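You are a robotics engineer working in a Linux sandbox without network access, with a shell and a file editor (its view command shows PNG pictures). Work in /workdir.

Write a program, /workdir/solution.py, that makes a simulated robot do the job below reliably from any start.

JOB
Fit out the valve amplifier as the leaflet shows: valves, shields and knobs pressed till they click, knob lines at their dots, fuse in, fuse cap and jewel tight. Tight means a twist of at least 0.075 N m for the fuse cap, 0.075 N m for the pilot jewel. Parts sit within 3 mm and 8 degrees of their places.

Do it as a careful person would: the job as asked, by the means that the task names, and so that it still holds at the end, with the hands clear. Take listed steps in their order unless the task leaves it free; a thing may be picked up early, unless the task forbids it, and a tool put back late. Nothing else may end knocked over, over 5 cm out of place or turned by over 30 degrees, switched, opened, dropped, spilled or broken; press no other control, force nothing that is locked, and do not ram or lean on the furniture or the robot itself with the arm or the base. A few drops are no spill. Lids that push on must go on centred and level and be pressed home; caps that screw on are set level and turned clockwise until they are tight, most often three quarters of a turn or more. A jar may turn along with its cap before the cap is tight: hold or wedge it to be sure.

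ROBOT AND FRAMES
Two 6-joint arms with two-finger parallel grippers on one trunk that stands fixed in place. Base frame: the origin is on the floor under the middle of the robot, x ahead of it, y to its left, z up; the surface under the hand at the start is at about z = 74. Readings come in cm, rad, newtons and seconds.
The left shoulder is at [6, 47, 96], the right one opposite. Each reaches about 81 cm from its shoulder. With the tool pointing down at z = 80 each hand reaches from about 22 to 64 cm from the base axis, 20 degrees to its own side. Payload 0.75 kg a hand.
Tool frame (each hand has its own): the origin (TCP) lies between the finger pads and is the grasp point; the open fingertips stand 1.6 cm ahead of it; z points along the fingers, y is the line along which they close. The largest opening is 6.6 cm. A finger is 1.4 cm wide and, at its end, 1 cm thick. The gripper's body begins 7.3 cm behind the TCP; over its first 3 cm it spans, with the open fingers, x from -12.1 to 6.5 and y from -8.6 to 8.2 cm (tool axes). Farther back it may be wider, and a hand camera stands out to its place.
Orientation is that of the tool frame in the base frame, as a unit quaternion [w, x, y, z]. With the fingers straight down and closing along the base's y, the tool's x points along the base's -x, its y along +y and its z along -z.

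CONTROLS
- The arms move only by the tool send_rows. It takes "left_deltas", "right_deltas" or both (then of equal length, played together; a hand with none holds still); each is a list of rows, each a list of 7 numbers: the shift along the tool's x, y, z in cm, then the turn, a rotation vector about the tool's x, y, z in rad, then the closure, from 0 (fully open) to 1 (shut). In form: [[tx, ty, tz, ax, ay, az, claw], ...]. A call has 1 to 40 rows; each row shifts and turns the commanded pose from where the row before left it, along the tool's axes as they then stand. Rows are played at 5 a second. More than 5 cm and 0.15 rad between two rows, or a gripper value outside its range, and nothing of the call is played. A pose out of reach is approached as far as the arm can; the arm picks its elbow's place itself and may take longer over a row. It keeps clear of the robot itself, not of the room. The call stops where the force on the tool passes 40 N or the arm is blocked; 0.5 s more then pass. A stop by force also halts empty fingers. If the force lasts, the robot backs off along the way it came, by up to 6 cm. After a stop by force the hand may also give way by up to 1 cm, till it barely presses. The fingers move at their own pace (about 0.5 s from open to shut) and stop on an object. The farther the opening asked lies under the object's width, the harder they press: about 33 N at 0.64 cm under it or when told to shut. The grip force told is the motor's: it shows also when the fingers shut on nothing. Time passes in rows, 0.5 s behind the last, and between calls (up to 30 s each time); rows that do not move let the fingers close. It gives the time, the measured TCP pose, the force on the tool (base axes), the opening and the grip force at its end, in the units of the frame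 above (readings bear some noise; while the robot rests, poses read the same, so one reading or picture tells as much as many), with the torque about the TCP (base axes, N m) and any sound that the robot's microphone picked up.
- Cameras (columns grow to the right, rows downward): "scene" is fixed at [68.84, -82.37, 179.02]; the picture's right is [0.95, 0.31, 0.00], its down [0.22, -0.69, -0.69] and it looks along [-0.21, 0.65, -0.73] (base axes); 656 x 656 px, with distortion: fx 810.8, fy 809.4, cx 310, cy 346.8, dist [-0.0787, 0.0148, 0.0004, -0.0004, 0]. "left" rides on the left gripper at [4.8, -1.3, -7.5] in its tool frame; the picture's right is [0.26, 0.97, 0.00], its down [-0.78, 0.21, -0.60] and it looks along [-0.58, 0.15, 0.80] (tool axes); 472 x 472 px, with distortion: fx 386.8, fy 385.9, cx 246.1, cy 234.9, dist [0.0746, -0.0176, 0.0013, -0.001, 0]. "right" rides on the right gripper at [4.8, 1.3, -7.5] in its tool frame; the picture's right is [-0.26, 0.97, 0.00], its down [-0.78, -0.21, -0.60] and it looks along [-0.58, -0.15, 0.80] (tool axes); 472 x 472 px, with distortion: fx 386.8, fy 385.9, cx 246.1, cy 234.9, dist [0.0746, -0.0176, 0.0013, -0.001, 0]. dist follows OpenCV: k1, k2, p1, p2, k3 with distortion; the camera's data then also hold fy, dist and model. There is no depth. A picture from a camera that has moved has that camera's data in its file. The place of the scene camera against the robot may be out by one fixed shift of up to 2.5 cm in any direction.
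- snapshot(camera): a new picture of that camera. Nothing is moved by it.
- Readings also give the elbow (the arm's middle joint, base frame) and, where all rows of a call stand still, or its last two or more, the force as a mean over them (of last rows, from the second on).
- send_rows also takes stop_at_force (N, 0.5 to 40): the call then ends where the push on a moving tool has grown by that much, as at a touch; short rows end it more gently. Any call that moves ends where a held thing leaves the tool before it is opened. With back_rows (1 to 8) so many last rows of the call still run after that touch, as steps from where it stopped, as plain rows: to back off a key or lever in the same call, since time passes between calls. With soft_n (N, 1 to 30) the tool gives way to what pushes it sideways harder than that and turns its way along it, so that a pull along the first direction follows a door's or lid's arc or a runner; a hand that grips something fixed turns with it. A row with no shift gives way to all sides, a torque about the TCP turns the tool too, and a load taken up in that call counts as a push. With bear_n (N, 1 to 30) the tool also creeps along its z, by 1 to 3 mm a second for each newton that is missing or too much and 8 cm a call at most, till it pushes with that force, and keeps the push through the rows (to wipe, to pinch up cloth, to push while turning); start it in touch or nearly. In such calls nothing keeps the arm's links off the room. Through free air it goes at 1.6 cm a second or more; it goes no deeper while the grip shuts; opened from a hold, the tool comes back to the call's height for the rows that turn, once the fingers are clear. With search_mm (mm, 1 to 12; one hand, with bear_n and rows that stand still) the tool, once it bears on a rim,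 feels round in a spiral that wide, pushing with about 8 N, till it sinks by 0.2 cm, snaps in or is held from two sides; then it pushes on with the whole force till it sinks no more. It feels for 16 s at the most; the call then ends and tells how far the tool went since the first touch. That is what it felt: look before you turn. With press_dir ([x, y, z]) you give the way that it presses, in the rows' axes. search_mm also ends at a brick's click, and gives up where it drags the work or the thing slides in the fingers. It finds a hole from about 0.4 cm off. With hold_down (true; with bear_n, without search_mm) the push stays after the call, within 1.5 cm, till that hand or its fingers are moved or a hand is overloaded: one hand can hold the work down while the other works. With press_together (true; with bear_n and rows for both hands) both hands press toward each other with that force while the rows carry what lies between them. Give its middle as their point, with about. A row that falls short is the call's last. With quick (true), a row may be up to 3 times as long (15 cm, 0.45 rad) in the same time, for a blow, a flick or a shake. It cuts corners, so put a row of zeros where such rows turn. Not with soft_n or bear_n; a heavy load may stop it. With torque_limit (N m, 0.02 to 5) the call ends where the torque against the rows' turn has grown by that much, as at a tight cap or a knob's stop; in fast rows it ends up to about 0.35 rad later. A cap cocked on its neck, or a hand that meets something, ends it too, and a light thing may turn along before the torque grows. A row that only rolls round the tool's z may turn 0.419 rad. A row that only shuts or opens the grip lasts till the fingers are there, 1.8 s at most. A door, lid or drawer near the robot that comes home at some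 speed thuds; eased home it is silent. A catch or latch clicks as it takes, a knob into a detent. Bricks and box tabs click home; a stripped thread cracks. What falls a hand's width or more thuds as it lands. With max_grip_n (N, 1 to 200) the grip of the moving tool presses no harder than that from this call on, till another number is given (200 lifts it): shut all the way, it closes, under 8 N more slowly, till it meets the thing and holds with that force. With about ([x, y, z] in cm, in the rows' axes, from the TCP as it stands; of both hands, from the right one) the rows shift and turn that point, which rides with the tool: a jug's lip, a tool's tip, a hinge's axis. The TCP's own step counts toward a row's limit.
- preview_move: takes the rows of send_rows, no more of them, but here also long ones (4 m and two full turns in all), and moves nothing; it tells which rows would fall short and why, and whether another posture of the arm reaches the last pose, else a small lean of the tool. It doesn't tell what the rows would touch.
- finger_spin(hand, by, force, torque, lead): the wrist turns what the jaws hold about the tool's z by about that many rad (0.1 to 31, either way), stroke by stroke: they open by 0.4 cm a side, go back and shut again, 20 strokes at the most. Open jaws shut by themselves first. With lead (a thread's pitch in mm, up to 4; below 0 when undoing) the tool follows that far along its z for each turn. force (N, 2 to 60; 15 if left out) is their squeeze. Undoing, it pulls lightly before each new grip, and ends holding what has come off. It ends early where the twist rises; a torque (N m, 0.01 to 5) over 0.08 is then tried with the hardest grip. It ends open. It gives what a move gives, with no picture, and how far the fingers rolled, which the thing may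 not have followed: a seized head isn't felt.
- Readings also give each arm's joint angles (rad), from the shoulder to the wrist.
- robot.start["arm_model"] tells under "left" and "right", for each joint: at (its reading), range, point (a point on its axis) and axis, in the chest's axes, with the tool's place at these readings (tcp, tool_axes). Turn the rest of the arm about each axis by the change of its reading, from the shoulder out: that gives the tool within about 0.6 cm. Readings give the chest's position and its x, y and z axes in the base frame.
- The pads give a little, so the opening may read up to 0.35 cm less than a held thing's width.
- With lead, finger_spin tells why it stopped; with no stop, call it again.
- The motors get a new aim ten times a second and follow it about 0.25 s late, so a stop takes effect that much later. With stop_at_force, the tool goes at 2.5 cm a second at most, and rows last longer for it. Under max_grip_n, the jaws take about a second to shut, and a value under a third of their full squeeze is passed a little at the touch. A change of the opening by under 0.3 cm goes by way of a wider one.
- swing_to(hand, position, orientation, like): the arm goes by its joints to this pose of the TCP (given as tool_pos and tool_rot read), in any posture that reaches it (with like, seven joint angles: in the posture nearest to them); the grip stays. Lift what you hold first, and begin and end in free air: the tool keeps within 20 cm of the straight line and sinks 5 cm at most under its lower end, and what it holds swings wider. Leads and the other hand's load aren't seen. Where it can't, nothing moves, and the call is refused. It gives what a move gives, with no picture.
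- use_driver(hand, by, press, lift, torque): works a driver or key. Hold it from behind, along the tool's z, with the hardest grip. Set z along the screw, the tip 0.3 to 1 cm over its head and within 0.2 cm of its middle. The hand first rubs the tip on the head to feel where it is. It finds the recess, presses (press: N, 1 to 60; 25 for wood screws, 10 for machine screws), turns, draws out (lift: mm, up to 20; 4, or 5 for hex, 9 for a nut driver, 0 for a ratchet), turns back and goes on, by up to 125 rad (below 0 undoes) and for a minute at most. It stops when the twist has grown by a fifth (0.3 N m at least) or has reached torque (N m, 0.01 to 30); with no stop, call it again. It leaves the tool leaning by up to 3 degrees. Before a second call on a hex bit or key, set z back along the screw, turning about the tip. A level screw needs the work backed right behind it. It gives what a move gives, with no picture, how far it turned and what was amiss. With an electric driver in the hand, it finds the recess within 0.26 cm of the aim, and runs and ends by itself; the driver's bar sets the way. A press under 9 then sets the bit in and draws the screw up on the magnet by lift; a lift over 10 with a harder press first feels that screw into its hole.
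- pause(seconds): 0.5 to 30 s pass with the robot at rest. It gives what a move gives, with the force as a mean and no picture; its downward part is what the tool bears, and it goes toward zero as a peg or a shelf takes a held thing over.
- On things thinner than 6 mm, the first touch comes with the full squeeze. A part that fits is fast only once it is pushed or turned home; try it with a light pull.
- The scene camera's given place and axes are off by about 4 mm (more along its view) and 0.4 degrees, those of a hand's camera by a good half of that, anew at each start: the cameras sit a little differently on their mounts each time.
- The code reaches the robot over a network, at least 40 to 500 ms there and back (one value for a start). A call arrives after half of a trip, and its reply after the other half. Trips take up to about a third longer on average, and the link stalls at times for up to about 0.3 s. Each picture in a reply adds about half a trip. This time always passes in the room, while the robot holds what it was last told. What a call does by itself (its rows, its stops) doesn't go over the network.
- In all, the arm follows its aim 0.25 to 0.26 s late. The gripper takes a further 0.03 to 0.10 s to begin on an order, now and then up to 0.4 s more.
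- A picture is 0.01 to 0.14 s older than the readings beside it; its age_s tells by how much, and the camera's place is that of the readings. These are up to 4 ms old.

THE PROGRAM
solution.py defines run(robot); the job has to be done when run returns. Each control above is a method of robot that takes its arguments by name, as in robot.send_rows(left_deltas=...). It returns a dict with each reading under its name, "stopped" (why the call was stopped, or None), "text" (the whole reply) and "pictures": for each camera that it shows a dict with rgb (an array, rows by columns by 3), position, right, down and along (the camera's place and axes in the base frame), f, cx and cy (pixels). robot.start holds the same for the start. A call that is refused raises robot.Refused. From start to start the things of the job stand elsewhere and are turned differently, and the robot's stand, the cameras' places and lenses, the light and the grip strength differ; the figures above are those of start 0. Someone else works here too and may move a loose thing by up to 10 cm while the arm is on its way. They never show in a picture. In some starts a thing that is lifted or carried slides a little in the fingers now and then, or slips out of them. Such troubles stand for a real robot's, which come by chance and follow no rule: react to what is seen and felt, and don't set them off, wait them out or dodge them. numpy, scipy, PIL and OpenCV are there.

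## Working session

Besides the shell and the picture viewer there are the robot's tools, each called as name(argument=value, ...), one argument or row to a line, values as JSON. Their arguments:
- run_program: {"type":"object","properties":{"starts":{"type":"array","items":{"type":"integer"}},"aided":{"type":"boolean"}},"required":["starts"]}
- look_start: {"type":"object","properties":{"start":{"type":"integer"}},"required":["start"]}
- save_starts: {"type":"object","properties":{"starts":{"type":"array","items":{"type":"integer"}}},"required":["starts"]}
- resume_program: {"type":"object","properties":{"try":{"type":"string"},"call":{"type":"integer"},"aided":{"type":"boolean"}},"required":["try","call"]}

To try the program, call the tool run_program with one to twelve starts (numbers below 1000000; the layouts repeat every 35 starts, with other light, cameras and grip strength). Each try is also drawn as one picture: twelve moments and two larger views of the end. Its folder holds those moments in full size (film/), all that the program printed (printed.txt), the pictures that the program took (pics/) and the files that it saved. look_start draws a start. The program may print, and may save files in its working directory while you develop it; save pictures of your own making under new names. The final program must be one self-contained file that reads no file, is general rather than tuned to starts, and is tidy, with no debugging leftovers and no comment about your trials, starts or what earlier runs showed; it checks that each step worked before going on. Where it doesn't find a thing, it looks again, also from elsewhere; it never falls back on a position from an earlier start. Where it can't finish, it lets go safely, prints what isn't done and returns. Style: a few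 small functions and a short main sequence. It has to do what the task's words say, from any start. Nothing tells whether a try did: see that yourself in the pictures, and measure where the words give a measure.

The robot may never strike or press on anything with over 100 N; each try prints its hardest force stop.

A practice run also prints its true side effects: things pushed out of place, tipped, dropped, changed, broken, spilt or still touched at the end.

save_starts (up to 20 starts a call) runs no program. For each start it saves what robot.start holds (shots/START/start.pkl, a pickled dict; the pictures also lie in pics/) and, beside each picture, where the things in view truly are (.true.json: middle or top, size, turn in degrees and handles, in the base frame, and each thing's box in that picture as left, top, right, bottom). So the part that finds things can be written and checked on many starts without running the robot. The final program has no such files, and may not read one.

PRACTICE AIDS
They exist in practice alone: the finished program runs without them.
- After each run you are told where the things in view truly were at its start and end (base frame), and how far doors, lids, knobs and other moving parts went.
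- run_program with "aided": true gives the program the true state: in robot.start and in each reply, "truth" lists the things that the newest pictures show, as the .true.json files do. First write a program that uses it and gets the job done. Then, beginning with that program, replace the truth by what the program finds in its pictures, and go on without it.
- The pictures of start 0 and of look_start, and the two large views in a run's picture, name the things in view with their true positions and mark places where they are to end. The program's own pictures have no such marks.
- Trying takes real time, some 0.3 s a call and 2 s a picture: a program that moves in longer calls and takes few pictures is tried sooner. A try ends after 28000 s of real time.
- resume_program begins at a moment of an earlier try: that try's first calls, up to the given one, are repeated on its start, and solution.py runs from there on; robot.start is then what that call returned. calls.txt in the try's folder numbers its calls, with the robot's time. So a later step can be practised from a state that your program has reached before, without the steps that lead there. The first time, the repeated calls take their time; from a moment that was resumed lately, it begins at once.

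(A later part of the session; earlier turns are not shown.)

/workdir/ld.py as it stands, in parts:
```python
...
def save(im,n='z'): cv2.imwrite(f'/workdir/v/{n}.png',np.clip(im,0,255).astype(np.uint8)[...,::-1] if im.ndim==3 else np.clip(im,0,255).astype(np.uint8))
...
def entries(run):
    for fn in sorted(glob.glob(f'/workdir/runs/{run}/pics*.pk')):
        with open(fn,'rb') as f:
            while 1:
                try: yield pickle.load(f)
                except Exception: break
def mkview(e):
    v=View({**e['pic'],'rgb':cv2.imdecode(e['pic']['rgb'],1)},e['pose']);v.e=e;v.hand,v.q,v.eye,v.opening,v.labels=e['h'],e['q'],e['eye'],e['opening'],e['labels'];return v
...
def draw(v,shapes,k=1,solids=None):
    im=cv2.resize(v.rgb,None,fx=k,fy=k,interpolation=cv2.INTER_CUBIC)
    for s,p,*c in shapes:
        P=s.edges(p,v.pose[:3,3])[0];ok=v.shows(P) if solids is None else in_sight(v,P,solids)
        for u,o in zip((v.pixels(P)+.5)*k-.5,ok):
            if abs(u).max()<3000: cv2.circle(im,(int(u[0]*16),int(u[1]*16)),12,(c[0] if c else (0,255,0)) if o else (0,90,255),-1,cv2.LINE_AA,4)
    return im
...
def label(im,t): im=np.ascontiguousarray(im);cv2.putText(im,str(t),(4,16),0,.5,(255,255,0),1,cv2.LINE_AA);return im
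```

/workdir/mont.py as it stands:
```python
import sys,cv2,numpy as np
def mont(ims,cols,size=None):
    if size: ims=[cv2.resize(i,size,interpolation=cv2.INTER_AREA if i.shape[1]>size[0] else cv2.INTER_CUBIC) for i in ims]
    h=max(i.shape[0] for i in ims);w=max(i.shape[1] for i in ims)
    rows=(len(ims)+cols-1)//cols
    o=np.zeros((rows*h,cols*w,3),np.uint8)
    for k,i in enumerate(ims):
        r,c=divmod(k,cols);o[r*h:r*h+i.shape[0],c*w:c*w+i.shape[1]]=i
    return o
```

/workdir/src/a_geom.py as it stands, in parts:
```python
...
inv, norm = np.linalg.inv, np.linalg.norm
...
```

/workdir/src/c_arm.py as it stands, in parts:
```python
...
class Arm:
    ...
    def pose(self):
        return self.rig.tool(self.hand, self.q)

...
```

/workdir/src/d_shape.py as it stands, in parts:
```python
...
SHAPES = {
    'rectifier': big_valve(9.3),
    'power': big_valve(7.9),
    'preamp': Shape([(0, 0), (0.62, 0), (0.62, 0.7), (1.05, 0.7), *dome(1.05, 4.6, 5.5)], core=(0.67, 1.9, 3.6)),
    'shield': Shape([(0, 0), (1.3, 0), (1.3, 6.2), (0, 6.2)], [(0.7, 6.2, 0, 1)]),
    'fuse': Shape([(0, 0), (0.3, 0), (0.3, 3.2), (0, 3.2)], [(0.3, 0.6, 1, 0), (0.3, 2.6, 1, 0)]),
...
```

```bash
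cd /workdir && cat src/h_find.py src/e_world.py
```

```text
# ---------------------------------------------------------------- the survey of the bench

def fit_board(views, images, pose, face, half, spread, solids):
    """Slide and turn a rectangle on the table till it holds what is bright in the images, and only that."""
    rng, best = np.random.default_rng(0), np.zeros(3)
    along = np.linspace(-0.95, 0.95, 14)
    rim = np.r_[grid(along, [-1, 1], [0]), grid([-1, 1], along, [0])]
    for k in range(9):
        band = (abs(rim) == 1) * rim * max(0.25, 2.5 * 0.7 ** k)
        points = place(face, np.r_[rim * [*half, 0] - band, rim * [*half, 0] + band])
        tries = best + np.r_[np.zeros((1, 3)), rng.normal(size=(300, 3))] * spread * 0.65 ** k
        score, spots = 0, place(pose @ shift(*tries.T[:2]) @ turn('z', tries[:, 2]), points)
        for view, image in zip(views, images):
            seen = view.sample(view.free, spots) & in_sight(view, spots[0], solids)
            inside, outside = np.split(np.where(seen, view.sample(image, spots), np.nan), 2, axis=1)
            score = score + np.nansum(inside - outside, 1)
        best = tries[np.argsort(score)[-3:]].mean(0)
    return pose @ shift(*best[:2]) @ turn('z', best[2])


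def tint(view, warm, cool, low, high):
    """How much one colour channel outweighs another."""
    warm, cool = np.float32(view.rgb[..., warm]), np.float32(view.rgb[..., cool])
    return np.clip((warm - cool) / (warm + cool + 40), low, high)


def find_furniture(world, views):
    solids, guess = world.furniture()[1:4], world.rig.chassis() @ shift(-26.5, 4.5, RACK_TOP - PLATE)
    world.rack = fit_board(views, [tint(view, 1, 2, 0.03, 0.16) for view in views], guess, shift(), RACK_HALF,
                           [1.5, 4, 0.1], solids)
    world.table = world.rack
    world.leaflet = fit_board(views, [tint(view, 0, 1, -0.06, 0.05) for view in views],
                              world.rack @ shift(19, 9.5, TABLE - RACK_TOP), LEAFLET_FACE, LEAFLET_HALF, [2, 1.2, 0.05], solids)


def support(world, points):
    """The height of what a thing would rest on at these places."""
    on_rack = (abs(place(inv(world.rack), points)[..., :2]) < np.add(RACK_HALF, 0.6)).all(-1)
    on_plate = (abs(place(inv(world.rig.chassis()), points)[..., :2]) < (14, 9)).all(-1)
    return np.where(on_plate, PLATE, np.where(on_rack, RACK_TOP, TABLE))


def hole_distance(world, points):
    holes = place(world.rack, [(x, y, 0) for _, xs, y, _ in RACK_HOLES for x in xs])
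    return norm((points[..., None, :] - holes)[..., :2], axis=-1).min(-1)


def table_margin(world, points):
    """How far inside the table's edges points lie."""
    x, y, _ = np.moveaxis(place(inv(world.table), points), -1, 0)
    return np.minimum(np.minimum(y + 22, 31 - y), 0.65 * x + 0.76 * y + 20)


def bench(world, spacing, wide=False):
    """Places where a loose part may be: on and about the rack, or with wide also far off and on the chassis."""
    spots = place(world.table, grid(np.arange(-32 if wide else -26, 44, spacing), np.arange(-22, 30, spacing), [0]))
    spots = spots[table_margin(world, spots) > 0]
    spots[:, 2] = support(world, spots)
    (x, y, _), leaflet_x = place(inv(world.rig.chassis()), spots).T, place(inv(world.leaflet), spots)[:, 0]
    beside, before = (leaflet_x < -0.5) & (spots[:, 2] < PLATE), (x < 14) & (y < 9)
    return spots[(clearance(world.furniture(), spots + UP) > 0.5) & (beside | (before & wide))]


def resting(kind, tilt, yaw):
    """The pose of a part that stands, lies or stands on its head at the origin."""
    shape = SHAPES[kind]
    lift = shape.thickness / 2 if tilt == 90 else shape.height / 2
    return turn('z', yaw) @ shift(z=lift) @ turn('y', tilt * DEG) @ shift(z=-shape.height / 2)


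def sightings(world, views, spots):
    solids = world.furniture()
    return np.array([in_sight(view, spots + UP, solids) & (norm(spots - view.pose[:3, 3], axis=1) < 42) for view in views])


def busy_tiles(world, views, spots):
    """The places that show edges in most views, tile by tile, with the views that show them."""
    busy, free = (np.array([view.sample(getattr(view, name), spots + UP) for view in views]) for name in ('busy', 'free'))
    spots = spots[((busy & free).sum(0) >= np.maximum(2, 0.6 * free.sum(0)))
                  & (clearance([part.solid for part in world.parts], spots + UP) > 0.6)]
    spots = spots[hole_distance(world, spots) > 1.2]
    tiles, numbers = [], spots // [6, 6, 1] @ [1, 100, 10000]
    for tile in (spots[numbers == number] for number in np.unique(numbers)):
        seen = sightings(world, views, tile)
        best = np.argsort(0.005 * norm([view.pose[:3, 3] - tile[0] for view in views], axis=1) - seen.mean(1))[:6]
        tiles.append((tile, [(views[i], seen[i]) for i in best if seen[i].any()]))
    return [tile for tile in tiles if len(tile[1]) >= 2]


def sweep(kind, tilt, tiles, views, count):
    """The parts of a kind, at a tilt, whose edges would best match those in the pictures."""
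    shape, found, parts = SHAPES[kind], [], []
    for yaw in np.arange(0, 360, 20 if shape.height > 4 else 30) * DEG if tilt == 90 else [0]:
        rest = resting(kind, tilt, yaw)
        for spots, sights in tiles:
            middle, total, weight = spots.mean(0), 0, 0.7
            for view, seen in sights:
                points, ways = shape.edges(shift(*middle) @ rest, view.pose[:3, 3])
                points, ways = points[::1 + len(points) // 50], ways[::1 + len(points) // 50]
                hits = view.sample(view.coarse, points + (spots - middle)[:, None], view.across(points, ways)[2])
                total, weight = total + seen * hits.mean(1), weight + seen
            score = total / weight / 128
            for _ in range(3):
                best = score.argmax()
                found.append((score[best], spots[best], rest))
                score[norm(spots - spots[best], axis=1) < 1.8] = -9
    half = shift(z=shape.height / 2)
    for score, spot, rest in sorted(found, key=lambda f: -f[0]):
        part = Part(kind, shift(*spot) @ rest)
        if len(parts) < 20 and all(norm(part.middle - other.middle) > 1.8 for _, other in parts):
            parts += [(score, part)] + [(score, Part(kind, part.pose @ half @ turn('x', np.pi) @ inv(half)))] * (tilt == 90)
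    parts.sort(key=lambda pair: -pair[0] - 0.6 * paint(pair[1], nearest(views, pair[1].middle, 4), []))
    return [part for _, part in parts[:count * (1 + (tilt == 90))]]


def colours(part, views, solids, height, depth):
    """Brightness, brownness and redness of the side that a part shows, at a height and a depth under its skin."""
    angle, height = grid(np.arange(16) * np.pi / 8, height + np.array([-0.3, 0, 0.3])).T
    circle, found = np.c_[np.cos(angle), np.sin(angle), 0 * angle], []
    skin = place(part.pose, (1 - depth) * part.shape.radius_at(height)[:, None] * circle + height[:, None] * UP)
    for view in views:
        facing = circle @ unit(place(inv(part.pose), [view.pose[:3, 3]])[0])
        seen = in_sight(view, skin, solids) & ((facing > max(0.15, 0.6 * facing.max())) | (depth > 0.5))
        if seen.sum() > 2:
            red, green, blue = view.sample(view.rgb, skin[seen]).T + 6.0
            around = view.sample(view.rgb, skin.mean(0) + (part.shape.radius + 1.2) * circle)[:, 2] + 6.0
            rosy = 1 - 3 * green / (red + green + blue)
            found.append((np.median(blue) / np.median(around), np.median(rosy + (red - green) / (red + green)),
                          np.percentile(rosy, 75)))
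    return np.median(found, 0) if found else (0.4, 0.115, 0.1)


def paint(part, views, solids):
    """How well a part's colours suit its kind, as a bonus or a penalty for its score."""
    if part.kind in BIG:
        brown = colours(part, views, solids, 2.4, 0.03)[1]
        part.look = 0, brown  #DBG
        return np.clip((brown - 0.115) * (2 if part.kind == 'rectifier' else -2), -0.12, 0.04)
    bright, _, red = colours(part, views, solids, {'knob': 1.2, 'cap': 1.2, 'jewel': 1.7}.get(part.kind, 2.0), 0.7)
    if part.kind in ('knob', 'cap'):
        bright = colours(part, views, solids, 1.0, 0.05)[0]
    part.look = bright, red  #DBG
    bonus = {'cap': 0.38 - bright, 'jewel': red - 0.15}.get(part.kind, min(bright - 0.4, 0.15 - red, 0.0))
    return np.clip(bonus, -0.15, 0.04)


def nearest(views, point, count):
    return sorted((view for view in views if view.shows(point[None])[0]), key=lambda view: norm(view.pose[:3, 3] - point))[:count]


def knob_line(view, pose):
    """The angle from a knob's y axis to the line on its top, and how clear the line is."""
    grey = np.log(view.flat(np.float32(view.rgb).mean(2), pose @ shift(z=1.74), 1.6, 1.6, 40) + 5)
    dark = cv2.morphologyEx(cv2.GaussianBlur(grey, (0, 0), 1), cv2.MORPH_BLACKHAT, cv2.getStructuringElement(2, (19, 19)))
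    along, across = np.linspace(0.2, 0.82, 12), np.linspace(-0.2, 0.2, 21)

    def strips(frames, across):
        x, y, _ = np.moveaxis(place(frames, grid(across, along, [0])), -1, 0) * 40 + 64
        return map_coordinates(dark, [y, x], order=1).reshape(-1, len(along))

    angle, offset = grid(np.arange(-180, 180, 4) * DEG, np.arange(-5, 6) * 0.05).T
    clear = np.percentile(strips(turn('z', angle) @ shift(offset), [0]), 30, axis=1) * (1 - abs(offset))
    frame = turn('z', angle[clear.argmax()]) @ shift(offset[clear.argmax()])
    for _ in range(2):
        weights = np.maximum(strips(frame, across) - 0.4 * clear.max(), 1e-6)
        slope, start = np.polyfit(along, across @ weights / weights.sum(0), 1)
        frame = frame @ shift(start) @ turn('z', -slope)
    return np.arctan2(frame[1, 0], frame[0, 0]), clear.max() * (unit(place(inv(pose), [view.pose[:3, 3]])[0])[2] > 0.3)


def likelihood(world, part):
    """How likely a part is to rest as it does, as a bonus or a penalty for its score."""
    upright, hole = part.pose[2, 2] > 0.5, hole_distance(world, part.pose[:3, 3])
    afloat = upright and part.kind in (*BIG, 'preamp') and hole < 1.2 and part.pose[2, 3] > RACK_TOP - 0.35
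    buried = clearance(world.furniture(), part.middle) < 0.1
    return 0.05 * (hole < 0.5) - 0.06 * (not upright and part.kind not in (*BIG, 'knob')) - 0.3 * (afloat or buried)


def refit(world, part, views, spread=0.3):
    """Bring a resting part's pose into line with the pictures; tells how sure they make it."""
    views, solids = nearest(views, part.middle, 6), world.solids(part)
    if not views:
        return 0.0
    swing = part.lying * spread / part.shape.height ** 0.5
    part.pose, score = fit(part.shape, part.pose, views, shift(*part.middle), [spread, spread, 0.08, 0, 0, swing], solids)
    if part.kind == 'knob' and part.pose[2, 2] > 0.5:
        line, clear = max((knob_line(view, part.pose) for view in views), key=lambda found: found[1])
        part.pose = part.pose @ turn('z', line * (clear > 0.2))
    return score + paint(part, views, solids) + likelihood(world, part)


def recapture(world, part, views, reach):
    """Find a resting part anew, within reach of its place and turned any way; tells how sure that is."""
    before, ground, short = part.pose, part.middle * [1, 1, 0] + support(world, part.middle) * UP, part.shape.height < 2.5
    yaws = np.arange(0, 2 * np.pi, 0.5 / part.shape.height)
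    ways = [(90, yaw) for yaw in yaws if short or part.lying] + [(0, 0), (180, 0)] * int(short)
    poses = np.array([before] + [shift(*ground) @ resting(part.kind, *way) for way in ways])
    shifts = grid(*[np.arange(-reach, reach, 0.13)] * 2, [0])
    scores = scan(part.shape, poses, shifts, views, world.solids(part)) - 0.015 * norm(shifts, axis=1)
    found = []
    for part.pose in [before, *best_few(part.shape, shift(*shifts.T) @ poses[:, None], scores, 3)]:
        score = refit(world, part, views, 0.15)
        found.append((score - 0.02 * min(apart(part.shape, part.pose, before), 2.5), score, -len(found), part.pose))
    _, score, _, part.pose = max(found)
    return score


def follow_rack(world, views, point):
    """Move the rack and the parts on it to where the views show those of them that are near a point."""
    riders = [part for part in world.parts if part.pose is not None and support(world, part.middle) == RACK_TOP]
    near = [part for part in riders if norm(part.middle - point) < 10]
    x, y, yaw = grid(*[np.arange(-10, 11) * 0.15] * 2, np.arange(-4, 5) * 0.02).T
    moves = shift(*point) @ shift(x, y) @ turn('z', yaw) @ shift(*-point)
    score = sum(scan(part.shape, [part.pose], place(moves, [part.middle])[:, 0] - part.middle, views, world.solids(part))[0]
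                for part in near) - 0.1 * np.hypot(x, y) - 1.5 * abs(yaw)
    if len(near) > 1 and score.max() > score[len(score) // 2] + 0.15:
        LOG('rack', len(near), '%.2f %.2f' % (score.max(), score[len(score) // 2]), x[score.argmax()].round(2), y[score.argmax()].round(2), yaw[score.argmax()].round(2))  #DBG
        world.rack = moves[score.argmax()] @ world.rack
        for part in riders:
            part.pose = moves[score.argmax()] @ part.pose


def missing(world):
    """How many parts of each kind are still to be found; a big valve may turn out to be of either kind."""
    counts = Counter(seat.kind for seat in SEATS)
    counts.subtract(part.kind for part in world.parts)
    counts['rectifier'] = counts['power'] = counts['rectifier'] + counts['power']
    return +counts


def as_either_valve(world, part, views):
    """A big valve's score and pose if it is taken for each of the two kinds."""
    before, found = (part.kind, part.pose), {}
    for part.kind in BIG:
        found[part.kind] = refit(world, part, views), part.pose
        part.pose = before[1]
    part.kind = before[0]
    return found


def sort_valves(world, views):
    """Tell the rectifier, with its taller glass and browner base, from the power valves."""
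    valves = [part for part in world.parts if part.kind in BIG and not part.seat]
    fits = [as_either_valve(world, part, views) for part in valves]
    leads = [found['rectifier'][0] - found['power'][0] for found in fits]
    LOG('leads', np.round(leads, 2))  #DBG
    for i, part in enumerate(valves):
        part.kind = 'rectifier' if len(valves) == 3 and i == np.argmax(leads) else 'power'
        part.pose = fits[i][part.kind][1]


def find_parts(world, views, spots, least=0.19):
    """Add to the world those of its missing parts that the views show at these places, the surest first."""
    def wanted(part):
        axis = place(part.pose, np.linspace([0, 0, 0], [0, 0, part.shape.height], 5))
        others = [cylinder(p.pose, p.shape.thickness / 2, p.shape.height) for p in world.parts]
        ghosts = [ghost for ghost in world.ghosts if ghost.kind == part.kind and apart(part.shape, ghost.pose, part.pose) < 1]
        return part.kind in missing(world) and not ghosts and clearance(others, axis).min() > 0.3 * part.shape.thickness

    candidates = [Part(kind, world.rack @ shift(x, y, -depth)) for kind, xs, y, depth in RACK_HOLES for x in xs]
    for tilts, enough, later in (([0], 0.3, BIG), ([], 0.28, ()), ([180, 90], least, ())):
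        tiles = busy_tiles(world, views, spots) if tilts and missing(world) else []
        candidates += [part for kind, count in missing(world).items() for tilt in tilts
                       if tilt != 180 or kind in ('knob', 'cap') for part in sweep(kind, tilt, tiles, views, count + 3)]
        scored = sorted(((refit(world, part, views), part) for part in filter(wanted, candidates)), key=lambda pair: -pair[0])
        candidates = [part for score, part in scored if score > 0.08]
        for score, part in scored:
            if score > enough and part.kind not in later and wanted(part):
                part.score = score  #DBG
                world.parts.append(part)
        world.scored = scored or world.scored  #DBG
    if not set(BIG) & set(missing(world)):
        sort_valves(world, views)


def survey(world, spots, distance, views=()):
    """Add to the views till each of these places has been seen from three sides."""
    views, marks, tried = list(views), spots[::97], 0.0
    while len(marks):
        seen = sightings(world, views, marks) if views else np.zeros((0, len(marks)), bool)
        want = np.maximum(3 - seen.sum(0) - tried, 0)
        near = norm(marks - marks[:, None], axis=-1) < 9
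        best = (near @ want).argmax()
        if near[best] @ want < 4:
            break
        tried = tried + 0.6 * near[best]
        views += filter(None, [look_at(world, marks[best] + UP, distance, [v for v, s in zip(views, seen[:, best]) if s])])
    return views


# ---------------------------------------------------------------- what stands where

# Seats on the chassis in the leaflet's order, with the height of the rim and that of the seated part's foot.
Seat = namedtuple('Seat', 'kind x y rim foot')
SEATS = [Seat(*seat) for seat in (
         [('rectifier', -4.2, 5.8, 1.15, 0.0), ('power', 0.8, 5.8, 1.15, 0.0), ('power', 5.6, 5.8, 1.15, 0.0)]
         + [('preamp', x, 0.2, 0.97, 0.2) for x in (-4.2, 2.8, 9.8)]
         + [('shield', x, 0.2, 0.97, 0.12) for x in (-4.2, 2.8, 9.8)]
         + [('fuse', -11.0, -0.4, 2.15, 0.3), ('cap', -11.0, -0.4, 2.05, 1.35), ('jewel', -11.2, -5.8, 1.05, 0.3)]
         + [('knob', -6.2 + 4.5 * i, -5.8, 1.1, 0.1) for i in range(5)])]
BIG, SCREWED, TURNED = ('rectifier', 'power'), ('cap', 'jewel'), ('cap', 'jewel', 'knob')
# Holes in the rack: kind, the x of each, their y and their depth.
RACK_HOLES = [(kind, (-5.65, 0, 5.65), y, depth) for kind, y, depth in
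              [('rectifier', 12, 1.1), ('power', 12, 1.1), ('preamp', 2.4, 0.7)]] + [('fuse', (0,), -2.4, 1.2)]
SOCKET_RADIUS = {'rectifier': 1.6, 'power': 1.6, 'preamp': 1.15, 'fuse': 0.65, 'jewel': 0.7, 'knob': 0.3}


class Part:
    def __init__(self, kind, pose):
        self.kind, self.pose, self.seat, self.done = kind, pose, None, False
        self.tries, self.torques = 0, []

    @property
    def shape(self):
        return SHAPES[self.kind]

    @property
    def middle(self):
        return (self.pose @ shift(z=self.shape.height / 2))[:3, 3]

    @property
    def lying(self):
        return abs(self.pose[2, 2]) < 0.5

    @property
    def solid(self):
        return cylinder(self.pose, self.shape.radius, self.shape.height)


def box(frame, low, high, rounded=False):
    return inv(frame @ shift(*np.add(low, high) / 2)), np.subtract(high, low) / 2, rounded


def cylinder(frame, radius, height):
    return box(frame, [-radius, -radius, 0], [radius, radius, height], True)


def clearance(solids, points, reach=3.0):
    """Distance of points from the nearest solid, negative inside, and at most reach."""
    flat = np.float32(points).reshape(-1, 3)
    least = np.full(len(flat), reach, np.float32)
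    if len(flat):
        low, high, flat = flat.min(0), flat.max(0), np.ascontiguousarray(flat.T)
        for into, half, rounded in solids:
            if (abs(into[:3] @ [*(low + high) / 2, 1]) < abs(into[:3, :3]) @ (high - low) / 2 + half + reach).all():
                x, y, z = np.float32(into[:3, :3]) @ flat + np.float32(into[:3, 3:])
                a, b, c = np.float32(half)
                side = np.sqrt(x * x + y * y) - a if rounded else np.maximum(abs(x) - a, abs(y) - b)
                least = np.minimum(least, np.maximum(side, abs(z) - c))
    return least.reshape(np.shape(points)[:-1])


class World:
    """The robot's arms and all that has been seen on the bench."""

    def __init__(self, robot):
        self.rig = Rig(robot.start)
        self.arms = {hand: Arm(robot, self.rig, hand) for hand in SIDE}
        self.parts, self.ghosts, self.failures, self.lost_at = [], [], [], None
        self.table = self.rack = self.leaflet = None
        self.rig.x[24:] = 60, -15, -45 * DEG

    def seat(self, seat):
        return self.rig.chassis() @ shift(seat.x, seat.y, seat.foot)

    def seated(self, seat):
        return next((part for part in self.parts if part.seat == seat), None)

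    def loose(self, kind):
        return [part for part in self.parts if part.kind == kind and not part.seat]

    def furniture(self):
        """The chassis, the leaflet and the wall; what is not yet found gets generous room."""
        chassis = self.rig.chassis()
        solids = [box(shift(), [-30, -70, 80], [19, 70, 87]), box(chassis, [-14, -9, -6], [14, 9, 0]),
                  box(chassis, [-13.3, 2.3, 0], [-7.3, 9, 5.8]), box(chassis, [8.3, 3.3, 0], [13.5, 8.7, 4.6])]
        if self.leaflet is None:
            solids.append(box(chassis @ shift(0, 11, -6) @ turn('x', 61 * DEG), [-22, 0, -20], [40, 33, 0]))
        else:
            solids.append(box(self.leaflet @ LEAFLET_FACE, [-21, -15.2, -4], [21, 15.2, 0]))
        table = chassis @ shift(-26, -3, -4.1) if self.table is None else self.table
        return solids + [box(table, [-70, 27.3, 10], [70, 40, 15.5]), box(table, [-70, 32.5, -2], [70, 60, 90])]

    def fixtures(self):
        return self.furniture() + [cylinder(self.rig.chassis() @ shift(x, y), SOCKET_RADIUS[kind], rim)
                                   for kind, x, y, rim, _ in SEATS if kind in SOCKET_RADIUS]

    def solids(self, skip=None):
        half = np.add(RACK_HALF, 0.15)
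        rack = [] if self.rack is None else [box(self.rack, [*-half, -2], [*half, 0])]
        return self.fixtures() + rack + [part.solid for part in self.parts if part is not skip and part.pose is not None]

    def slack(self, poses, opening, skip=None, floor=TABLE, load=None, extra=()):
        """The room to spare about the hand, and about the points of its load, at each of these tool poses."""
        points, need = hand_points(opening)
        if load is not None:
            points, need = np.r_[points, load], np.r_[need, np.zeros(len(load))]
        points = place(poses, points)
        return (np.minimum(clearance(self.solids(skip) + list(extra), points), points[..., 2] - floor) - need).min(-1)
```

```bash
cd /workdir && grep -h " pull " runs/0[34]*/log.txt | awk '{print $NF}' | sort -n | tr '\n' ' '; echo; awk '/===== 6/{f=1} /===== 7/{f=0} f' runs/051_start54/log.txt | grep -v " pic " | cut -c1-200
```

```text
-0.03 -0.03 -0.03 -0.02 -0.00 -0.00 0.00 0.01 0.01 0.01 0.01 0.01 0.01 0.02 0.02 0.02 0.02 0.02 0.02 0.03 0.03 0.03 0.03 0.04 0.04 0.05 0.05 0.05 0.05 0.06 0.51 0.53 0.57 0.72 0.72 0.75 0.84 
[380 93s] ===== 6 shield
[380 96s] route 6.3 r-38/3.4
[389 97s] rack 4 1.21 1.01 -0.15 0.0 0.0
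[389 97s] locate 0.34 0.1 None
[394 97s] sight 0.36 lead 0.00 [ 1. -1.  0.] None
[399 97s] grip 2.64 skew 0 [ 0. -0.  0.] [-0.  0.  0.]
[406 98s] hold 0.55/0.32 [ 2.  9. 11.] None L5
[409 100s] hold 0.50/0.42 [-0.  0.  0.] None L9
[411 101s] hold 0.49/0.44 [-0.  1.  1.] None L9
[422 101s]   f 0.0 [ 0.4 -1.3  7. ] F [4. 2. 6.] 
[423 101s]   f 3.0 [-0.1 -1.4  3.6] F [2. 2. 6.] 
[424 101s]   f 3.0 [ 0.1 -1.  -0.3] F [3. 2. 6.] 
[425 101s]   f 3.0 [-0.5 -0.6 -4.3] F [3. 3. 6.] 
[426 101s]   f 3.0 [-0.7 -0.3 -7.2] F [3. 2. 9.] 
[427 101s] peck 0 -1,-0,-7 
[431 102s] hold 0.22/0.07 [ 0.  4. -6.] None L7
[433 103s] hold 0.22/0.22 [-0.  0. -0.] None L8
[445 103s]   f 0.0 [0.6 0.2 7.3] F [-16.  -8.   7.] 
[446 103s]   f 0.0 [0.8 0.2 6.8] F [-8. -5.  8.] 
[447 103s]   f 3.0 [ 0.3 -0.   3.8] F [1. 1. 8.] 
[448 103s]   f 3.0 [ 0.   0.2 -0.5] F [3. 2. 6.] 
[449 103s]   f 3.0 [-0.4  0.6 -5.3] F [3. 2. 6.] 
[450 103s] peck 0 -0,1,-5 
[454 104s] hold 0.16/0.16 [ 0.  1. -2.] None L8
[456 106s] hold 0.18/0.18 [ 1.  1. -1.] None L8
[467 106s]   f 0.0 [ 0.6 -0.2  9.2] F [-8. -3.  4.] 
[468 106s]   f 3.0 [-0.1 -0.8  5.4] F [-10.  -5.   4.] 
[469 106s]   f 3.0 [ 0.1 -0.6  3.7] F [-4. -2.  5.] 
[470 106s]   f 3.0 [-0.  -0.5  2.6] F [-3. -3.  7.] 
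[471 106s]   f 3.0 [ 0.1 -0.2  1.4] F [-2. -2.  6.] 
[472 106s]   f 3.0 [ 0.2 -0.2  0.2] F [ 0. -1.  6.] 
[473 106s]   f 3.0 [ 0.1  0.1 -1. ] F [-0.  0.  7.] 
[474 106s]   f 3.0 [ 0.1 -0.1 -2.1] F [0. 0. 7.] 
[475 106s]   f 3.0 [ 0.   0.2 -3.2] F [1. 0. 6.] 
[476 106s]   f 3.0 [-0.3  0.3 -4.6] F [ 2. -0.  6.] 
[477 106s]   f 3.0 [-0.4  0.7 -6.3] F [2. 2. 7.] 
[478 106s] peck 0 -0,1,-6 
[479 106s] TROUBLE the shield did not go in
[481 107s] down [  7. -18.  -2.] lean 0
[485 108s] hold 0.17/0.17 [-0.  0.  0.] None L3
[488 109s] hold 0.14/0.14 [ 0. -1.  1.] None L0
[494 109s]   f 0.0 [ 0.8  1.3 -0.1] F [-6. -8.  4.] 
[495 109s]   f 3.0 [ 1.2  1.8 -1.9] F [3. 4. 2.] 
[496 109s]   f 3.0 [ 0.7  0.5 -6.2] F [ -6. -10.   3.] 
[502 109s] chassis [ 0.1  0.1 -0. ]
[502 114s] route 6.5 r45/3.4
[508 114s] locate 0.33 0.1 None
[512 115s] sight 0.47 lead 0.00 [-2. -0.  1.] None
[516 115s] grip 2.55 skew 0 [-1.  0. -1.] [0. 0. 1.]
[522 116s] hold 0.44/0.44 [-1.  0.  1.] None L0
[524 117s] hold 0.43/0.43 [ 0. -0.  0.] None L0
[535 117s]   f 0.0 [0.3 0.7 9.6] F [-5. -4.  8.] 
[536 117s]   f 3.0 [0.4 0.9 9.6] F [-6. -3.  9.] 
[537 117s] peck 0 0,1,10 
[547 117s]   f 0.0 [0.2 0.2 7.3] F [-3. -1.  5.] 
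[548 117s]   f 0.0 [-0.3  0.5  3.8] F [-7. -2.  3.] 
[549 117s]   f 0.0 [-0.3  0.6  2.6] F [-4. -3.  6.] 
[550 117s] HEARD snap
[550 117s]   f 0.0 [0.1 0.5 1.4] F [-8. -5.  7.] snap
[551 117s] peck 1 -0,-0,1 snap
[553 117s] CHECKPOINT s6
```

```bash
cd /workdir && for s in 66 58 67 56; do python lg.py 051_start$s odd | cut -c1-1500; done
```

```text
## 051_start66 1533 calls 255 s
0 rectifier@48 | 14.3 l-105/2.2L>r-52/7.6 | locate 0.49 0.2 | kind 0.16 | S.44 lead 0.00 [-1 -1 -2] | down [-19 -2 0] lean 0 | STOP13l held thing | TROUBLE the arm was stopped on its way | searched {} 'power', (0.47), | 8.7 l-98/4.2L>r-52/7.6 | locate 0.15 9.7 | locate 0.09 9.7 | TROUBLE the rectifier is not where it was thought to be | searched {} 'rectifier', (0.43), | 9.7 l-105/6.3L>r-52/7.6 | locate 0.54 0.1 | kind 0.23 | S.47 lead 0.00 [1 -2 0] | down [-19 -2 0] lean 0 | H.45/0.39 [0 -1 2] L0 | H.42/0.42 [0 0 1] L0 | 5.8 r-52/6.3 | locate 0.43 0.3 | kind 0.17 | S.47 lead 0.00 [2 0 1] | H.33/0.33 [0 0 0] L3 | H.36/0.36 [0 0 0] L2 | p0 -1,-3,-2 snap
1 power@222 | 9.9 l0/5.2>r-52/4.2 | locate 0.43 0.1 | S.40 lead 0.00 [0 0 -1] | down [-3 -12 0] lean 0 | H.43/0.43 [0 -1 0] L7 | H.44/0.44 [0 0 0] L0 | 7.3 r-52/4.2 | 7.3 r-52/4.2 | locate 0.38 0.1 | S.31 lead 0.00 [0 2 1] | H.36/0.36 [1 -1 0] L4 | H.37/0.37 [0 0 0] L2 | p0 -4,-6,-3  | STOP4r force | TROUBLE the arm was stopped on its way | down [-19 -2 0] lean 0 | H.37/0.12 [4 -3 21] L0 | down [11 -19 -2] lean 0 | H.39/0.39 [0 0 0] L0 | H.38/0.38 [0 0 0] L0 | 9.0 r60/6.2 | 9.0 r60/6.2 | locate 0.40 0.2 | S.37 lead 0.00 [0 1 0] | H.37/0.37 [0 1 -1] L0 | H.43/0.43 [0 -1 0] L0 | p0 -2,-3,2 snap
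2 power@361 | 11.9 l-128/4.2L>r60/6.2 | locate 0.56 0.1 | S.47 lead 0.00 [1 -4 1] | down [-19 -2 0] lean 0 | H.17/0.17 [3 1 -1] L0 | H.18/0.18 [1 0 2] L0 | 7.0 r60/6.2 | locate 0.49 0.8 | S.00 lead 0.01 [3 -1 0] | locate 0.04 0.3 | locate 0.04 0.5 | TROUBLE the power is not where it was thought to be | searched {} 'power', (0.53), | 9.9 l105/4.2L>r60/6.2 | locate 0.49 0.2 | S.42 lead 0.00 [0 -2 -1] | down [-4 -11 1] lean 0 | H.34/0.34 [0 1 0] L6 | H.29/0.29 [0 0 0] L3 | 6.9 r60/6.2 | locate 0.45 0.2 | S.28 lead 0.00 [0 2 1] | H.31/0.31 [0 1 0] L0 | H.32/0.32 [0 0 1] L0 | p0 0,0,1 snap
16 knob@1395 | 5.1 r22/1.1 | locate 0.51 0.0 | S.41 lead 0.00 [0 -1 0] | H.45/0.45 [-1 1 3] L2 | line 0 1.23 | H.47/0.47 [0 0 0] L0 | line 0 1.25 | p0 -2,-1,10  | p1 1,-1,10  | p2 3,1,10  | p3 0,0,0 snap | dot -105 1.58 0.51 2  | take right 29 y60 2 [1 0 -1] | twists 34:-13/2/-2 35:0/1/-1 34:-7/1/0 snap | dot -31 1.41 0.51 2  | take right 29 y60 2 [1 0 -1] | twists 22:0/1/-1 22:-5/2/1 snap | dot 0 1.41 0.50 2 
## 051_start58 1301 calls 206 s
1 power@90 | 7.5 l0/5.2>r45/5.2 | locate 0.45 0.1 | S.40 lead 0.00 [0 0 1] | down [-12 -1 -2] lean 0 | H.37/0.37 [1 1 -1] L0 | H.39/0.39 [0 -1 0] L0 | 4.9 r45/4.2 | locate 0.31 0.2 | S.35 lead 0.00 [2 0 -1] | TROUBLE no free way | down [7 -2 0] lean 0 | H.39/0.39 [0 -1 -1] L0 | H.39/0.39 [0 0 0] L0 | 5.1 r45/4.2 | locate 0.36 0.2 | S.30 lead 0.00 [3 0 0] | H.37/0.37 [0 -1 -1] L0 | H.38/0.38 [0 0 0] L0 | p0 0,0,2 snap
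2 power@196 | 9.6 l-112/4.2L>r52/6.2 | locate 0.55 0.0 | S.43 lead 0.00 [-1 0 1] | down [-6 -7 1] lean 0 | H.34/0.34 [1 1 0] L0 | H.33/0.33 [0 0 0] L0 | 5.8 r52/6.2 | locate 0.42 0.1 | S.17 lead 0.00 [1 1 0] | H.25/0.25 [3 0 0] L0 | H.29/0.29 [0 -1 -1] L0 | p0 0,-1,1 snap
## 051_start67 1363 calls 162 s
7 shield@427 | 6.4 l0/3.4>r15/3.4 | rack 3 0.82 0.60 -0.15 -0.15 0.0 | locate 0.38 0.2 | S.30 lead 0.00 [-1 0 1] | down [-1 -12 0] lean 0 | H.30/0.30 [1 0 -1] L10 | H.30/0.30 [0 0 0] L0 | 3.9 r15/3.4 | locate 0.22 0.2 | locate 0.24 0.2 | S.23 lead 0.00 [1 1 -2] | H.31/0.31 [-2 0 1] L2 | H.34/0.34 [0 0 0] L2 | p0 3,0,6  | p1 2,0,6  | p2 1,-1,7  | p3 1,-1,6  | p4 2,0,-1 snap
16 knob@1296 | 11.1 r22/1.1 | 11.1 r22/1.1 | locate 0.39 0.1 | S.38 lead 0.00 [0 -1 1] | TROUBLE the hand did not get to its place | 8.4 r22/1.1 | 8.4 r22/1.1 | locate 0.43 0.1 | S.39 lead 0.00 [3 0 2] | H.37/0.37 [-1 1 3] L2 | line 0 1.71 | H.39/0.39 [0 0 0] L2 | line 0 1.73 | p0 1,0,1 snap | dot -1 0.82 0.42 3 
## 051_start56 1394 calls 168 s
7 shield@464 | 7.3 l0/3.4>r30/3.4 | locate 0.44 0.1 | S.25 lead 0.00 [1 -1 -1] | down [-6 -9 0] lean 0 | H.28/0.28 [1 0 1] L7 | H.26/0.26 [0 0 1] L0 | 4.8 r30/3.4 | locate 0.30 0.1 | S.37 lead 0.00 [0 0 2] | H.42/0.42 [-2 2 2] L0 | H.43/0.43 [0 0 0] L0 | p0 1,1,9  | p1 0,1,8  | p2 0,0,8  | p3 -1,0,8  | p4 1,0,9  | p5 1,1,9  | p6 0,0,9  | p7 -1,-1,9  | p8 0,1,1 snap
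10 cap@774 | 8.5 r45/1.2 | 7.4 l0/1.2>r30/1.2 | locate 0.56 0.0 | S.00 lead 0.04 [0 1 0] | locate -0.15 0.5 | locate -0.15 0.5 | TROUBLE the cap is not where it was thought to be | searched {} 'cap', (0.63), | 6.1 r30/1.2 | locate 0.52 0.1 | S.47 lead 0.00 [0 3 1] | H.60/0.60 [0 -1 0] L0 | H.61/0.61 [0 0 0] L0 | p0 0,-1,5  | p1 2,3,9  | p2 0,0,5  | pull 0.01 | take right 37 y90 3 [1 1 1] | twists 59:1/1/0 60:8/1/-1 59:7/1/0 60:1/1/0 60:-7/1/0 59:8/1/0 59:8/1/0 60:23/1/0 59:18/0/0 60:-3/0/0 59:1/1/-1 59:6/0/-1 60:6/1/0 59:37/1/0 60:4/1/1 59:3/1/0 59:34/0/0 29:28/1/-1 28:30/1/-1 29:39/1/0 29:24/1/-1 29:21/0/-0
```

```bash
cd /workdir && grep -n "HEARD\|=====\|unlatched\|home" runs/051_start54/log.txt | cut -c1-100 | tr '\n' ';'; echo; awk '/===== 3/{f=1} /===== 4/{f=0} f' runs/051_start54/log.txt | grep -v " pic " | cut -c1-200; ls runs/051_start54 runs/051_start54/film; grep -h "preamp" runs/05[01]*/printed.txt | head -3 | cut -c1-300
```

```text
26:[52 33s] ===== 0 rectifier;66:[127 48s] HEARD snap;70:[130 48s] ===== 1 power;104:[197 61s] HEARD snap;108:[200 61s] ===== 2 power;144:[270 78s] HEARD snap;148:[273 78s] ===== 3 preamp;167:[305 83s] HEARD snap;171:[308 83s] ===== 4 preamp;190:[340 88s] HEARD snap;194:[343 88s] ===== 5 preamp;212:[377 93s] HEARD snap;216:[380 93s] ===== 6 shield;293:[550 117s] HEARD snap;297:[553 117s] ===== 7 shield;315:[584 125s] HEARD snap;319:[587 125s] ===== 8 shield;335:[629 129s] HEARD snap;339:[632 129s] ===== 9 fuse;364:[675 134s] ===== 10 cap;424:[939 145s] ===== 11 jewel;449:[1121 152s] ===== 12 knob;469:[1156 156s] HEARD snap;475:[1162 157s] ===== 13 knob;493:[1193 161s] HEARD snap;499:[1199 161s] ===== 14 knob;519:[1233 166s] HEARD snap;525:[1239 166s] ===== 15 knob;546:[1271 170s] HEARD snap;552:[1277 170s] ===== 16 knob;572:[1312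 173s] HEARD snap;578:[1318 174s] ===== 12 knob;582:[1320 174s] ===== 13 knob;586:[1322 174s] ===== 14 knob;590:[1324 174s] ===== 15 knob;594:[1326 175s] ===== 16 knob;
[273 78s] ===== 3 preamp
[273 80s] route 3.6 r30/3.0
[279 81s] locate 0.41 0.1 None
[282 81s] sight 0.32 lead 0.00 [-1.  0. -2.] None
[286 81s] grip 1.95 skew 0 [-0.  0. -0.] [ 0. -0.  1.]
[291 82s] hold 0.38/0.38 [-1. -0. -0.] None L0
[294 83s] hold 0.42/0.42 [ 0. -0. -1.] None L0
[299 83s]   f 0.0 [0.1 0.2 7.3] F [-4. -3.  4.] 
[300 83s]   f 3.0 [-0.1  0.2  5.8] F [-0. -1.  6.] 
[301 83s]   f 3.0 [0.  0.3 5.3] F [-1. -2.  8.] 
[302 83s]   f 6.0 [0.  0.3 4.7] F [1. 0. 9.] 
[303 83s]   f 9.0 [-0.1 -0.1  3.5] F [ 0.  1. 11.] 
[304 83s]   f 9.0 [-0.2 -0.2  3.2] F [ 2.  2. 12.] 
[305 83s] HEARD snap
[305 83s]   f 12.0 [-1.1 -1.3 -0. ] F [ 6.  4. 12.] snap
[306 83s] peck 0 -1,-1,-0 snap
[308 83s] CHECKPOINT s3
runs/051_start54:
calls.txt
film
film.png
log.txt
pics
pics0.pk
pics1.pk
pics2.pk
printed.txt
s.ck
s0.ck
s1.ck
s10.ck
s11.ck
s12.ck
s12x.ck
s13.ck
s13x.ck
s14.ck
s14x.ck
s15.ck
s15x.ck
s16.ck
s16x.ck
s2.ck
s3.ck
s4.ck
s5.ck
s6.ck
s7.ck
s8.ck
s9.ck
solution.py
start.pkl
sv.pkl
truth.pkl

runs/051_start54/film:
00_0s.png
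01_73s.png
02_130s.png
03_248s.png
04_386s.png
05_594s.png
06_958s.png
07_1188s.png
08_1473s.png
09_1815s.png
10_2234s.png
11_2639s.png
the preamp is no longer where it was; trying again
the preamp is no longer where it was; trying again
not done: the preamp at x -4.2, y 0.2 on the chassis
```

```bash
cd /workdir && cat t83.py; cat t80.py; cat ld.py; awk '/===== 6/{f=1} /===== 7/{f=0} f' runs/051_start54/log.txt | grep " pic " | cut -c1-100 | head -20
```

```text
from ld import *
ims=[]
for run in sys.argv[2:]:
    n=0
    for i,e in enumerate(entries(run)):
        if e['held'] and e['held'][0]==sys.argv[1] and n<4:
            n+=1;v=mkview(e);P=v.pose@inv(v.eye)@e['held'][1];S=SHAPES[sys.argv[1]]
            g=255*(v.rgb/255.)**0.55
            ims.append(label(crop(v,(P@shift(z=S.height/2))[:3,3],2.6,340,[(S,P)],g),run[4:]+' %d'%i))
    ims+=[ims[-1]*0]*(4-n)
save(mont(ims,4))
from ld import *
run=sys.argv[1];ids=[int(a) for a in sys.argv[3:]];kind=sys.argv[2];ims=[]
for i,e in enumerate(entries(run)):
    if i in ids:
        v=mkview(e);P=[(SHAPES[k],p,(0,255,0) if k==kind else (255,0,255)) for k,p,s in e['parts'] if p is not None and not s]
        ims.append(label(draw(v,P),i))
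save(mont(ims,3))
import glob,pickle,sys,time,os
for f in sorted(glob.glob('/workdir/src/[a-y]_*.py')): exec(compile(open(f).read(),f,'exec'))
np.set_printoptions(linewidth=200,suppress=True,precision=2)
from mont import mont
Arm.take_charge=lambda s:setattr(s,'aim',s.q)
def LOG(*a): print(*a,end=" ")
def save(im,n='z'): cv2.imwrite(f'/workdir/v/{n}.png',np.clip(im,0,255).astype(np.uint8)[...,::-1] if im.ndim==3 else np.clip(im,0,255).astype(np.uint8))
KIND={'rectifier valve':'rectifier','power valve':'power','preamp valve':'preamp','valve shield':'shield','glass fuse':'fuse','fuse cap':'cap','pilot jewel':'jewel','pointer knob':'knob'}
def entries(run):
    for fn in sorted(glob.glob(f'/workdir/runs/{run}/pics*.pk')):
        with open(fn,'rb') as f:
            while 1:
                try: yield pickle.load(f)
                except Exception: break
def mkview(e):
    v=View({**e['pic'],'rgb':cv2.imdecode(e['pic']['rgb'],1)},e['pose']);v.e=e;v.hand,v.q,v.eye,v.opening,v.labels=e['h'],e['q'],e['eye'],e['opening'],e['labels'];return v
class Stub:
    def __init__(s,run): s.start=pickle.load(open(f'/workdir/runs/{run}/start.pkl','rb'))
def world_at(run,e):
    w=World(Stub(run));w.rig.x=e['x'].copy();w.rack,w.leaflet=e['rack'],e['leaflet'];w.table=e.get('table',w.rack)
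    for k,p,s in e['parts']: w.parts.append(Part(k,p));w.parts[-1].seat=s
    return w
def draw(v,shapes,k=1,solids=None):
    im=cv2.resize(v.rgb,None,fx=k,fy=k,interpolation=cv2.INTER_CUBIC)
    for s,p,*c in shapes:
        P=s.edges(p,v.pose[:3,3])[0];ok=v.shows(P) if solids is None else in_sight(v,P,solids)
        for u,o in zip((v.pixels(P)+.5)*k-.5,ok):
            if abs(u).max()<3000: cv2.circle(im,(int(u[0]*16),int(u[1]*16)),12,(c[0] if c else (0,255,0)) if o else (0,90,255),-1,cv2.LINE_AA,4)
    return im
def crop(v,c,half,out=280,shapes=(),img=None):
    uv=v.pixels(np.array([c]))[0];r=half*v.lens[0,0]/norm(v.pose[:3,3]-c);k=out/2/r
    im=cv2.warpAffine(np.float32(v.rgb if img is None else img),np.array([[k,0,out/2-k*uv[0]],[0,k,out/2-k*uv[1]]]),(out,out),flags=cv2.INTER_CUBIC)
    im=np.clip(im*(240/max(30,np.percentile(im,99.5))),0,255).astype(np.uint8)
    if im.ndim==2: im=np.dstack([im]*3)
    for s,p,*col in shapes:
        P=s.edges(p,v.pose[:3,3])[0]
        for u,o in zip((v.pixels(P)-uv)*k+out/2,v.shows(P)):
            if abs(u).max()<3000: cv2.circle(im,(int(u[0]*16),int(u[1]*16)),14,(col[0] if col else (0,255,0)) if o else (0,90,255),-1,cv2.LINE_AA,4)
    return im
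def label(im,t): im=np.ascontiguousarray(im);cv2.putText(im,str(t),(4,16),0,.5,(255,255,0),1,cv2.LINE_AA);return im
[384 96s] pic 80 right [44.  6. 97.] [ 1.1  0.9  0.9 -0.6  0.8 -2.2] 0 []
[389 96s] pic 81 right [50.  6. 97.] [0.8 1.  0.7 0.3 0.9 2.7] 0 []
[394 97s] pic 82 right [45.  7. 92.] [ 1.   0.9  1.  -0.3  0.6 -2.8] 0 []
[401 97s] pic 83 right [47.  9. 91.] [ 1.   1.1  0.8 -0.2  0.7 -2.9] 0 []
[406 97s] pic 84 right [ 52. -17. 100.] [0.4 0.5 1.6 0.7 0.8 1.8] 5 [ 0.6 -0.   0.   0.1  0.6  0.1]
[409 98s] pic 85 right [ 53. -15. 101.] [0.4 0.8 1.  0.4 1.5 1.4] 9 [ 0.1 -0.2  0.6  0.4  0.1  0.2]
[411 100s] pic 86 right [ 53. -15. 101.] [0.4 0.8 1.  0.4 1.5 1.4] 9 [ 0.3 -0.2  0.6  0.5  0.2 -0. ]
[431 101s] pic 87 right [ 53. -15. 101.] [0.4 0.8 1.  0.4 1.5 1.4] 7 [ 0.1 -0.2 -0.9  0.2  0.1 -0.1]
[433 102s] pic 88 right [ 53. -16. 101.] [0.4 0.8 1.  0.5 1.5 1.4] 8 [-0.1 -0.1  0.2  0.  -0.1  0. ]
[454 103s] pic 89 right [ 53. -16. 101.] [0.4 0.8 1.  0.5 1.5 1.4] 8 [ 0.2 -0.1 -0.8  0.1  0.1 -0.1]
[456 104s] pic 90 right [ 53. -17. 101.] [0.4 0.8 1.  0.6 1.5 1.4] 8 [-0.3 -0.3 -0.4  0.2 -0.4 -0.1]
[485 107s] pic 91 right [ 34.  -9. 101.] [ 1.   0.9  0.7 -0.2  2.2 -0.4] 3 [ 0.1 -0.4 -0.1  0.5 -0. 
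[488 108s] pic 92 right [33. -9. 90.] [ 1.   1.   0.8 -0.2  1.9 -0.4] 0 []
[502 109s] pic 93 right [ 39. -14. 101.] [ 0.9  0.8  0.8 -0.4  1.9 -0.1] 15 [-0.2  0.1 -0.3 -0.  -0.
[506 114s] pic 94 right [43.  9. 97.] [ 1.1  0.9  0.8 -0.3  0.8 -2.6] 0 []
[508 114s] pic 95 right [40. 10. 97.] [ 1.1  0.9  1.  -0.5  0.7 -2.5] 0 []
[512 115s] pic 96 right [36.  5. 85.] [ 1.   0.9  1.1  0.   0.4 -0.1] 0 []
[518 115s] pic 97 right [37.  7. 84.] [ 1.   1.1  0.8 -0.   0.5 -0.1] 0 []
[522 115s] pic 98 right [ 47. -24.  93.] [ 0.4  0.4  1.7  0.9  0.7 -1.5] 0 []
[524 116s] pic 99 right [ 48. -24.  93.] [ 0.4  0.5  1.7  1.   0.7 -1.6] 0 []
```

```bash
cd /workdir && export OMP_NUM_THREADS=1 && cat > t98.py <<'E'
from ld import *
run=sys.argv[1];ids=[int(a) for a in sys.argv[2:]];ims=[]
for i,e in enumerate(entries(run)):
    if i in ids:
        v=mkview(e);P=[]
        if e['held']: P=[(SHAPES[e['held'][0]],v.pose@inv(v.eye)@e['held'][1])]
        v.rgb=np.uint8(255*(v.rgb/255.)**0.7)
        ims.append(label(draw(v,P),i))
save(mont(ims,3))
E
python t98.py 051_start54 82 83 84 85 86 87 88 90 92
```

```text
(no output)
```

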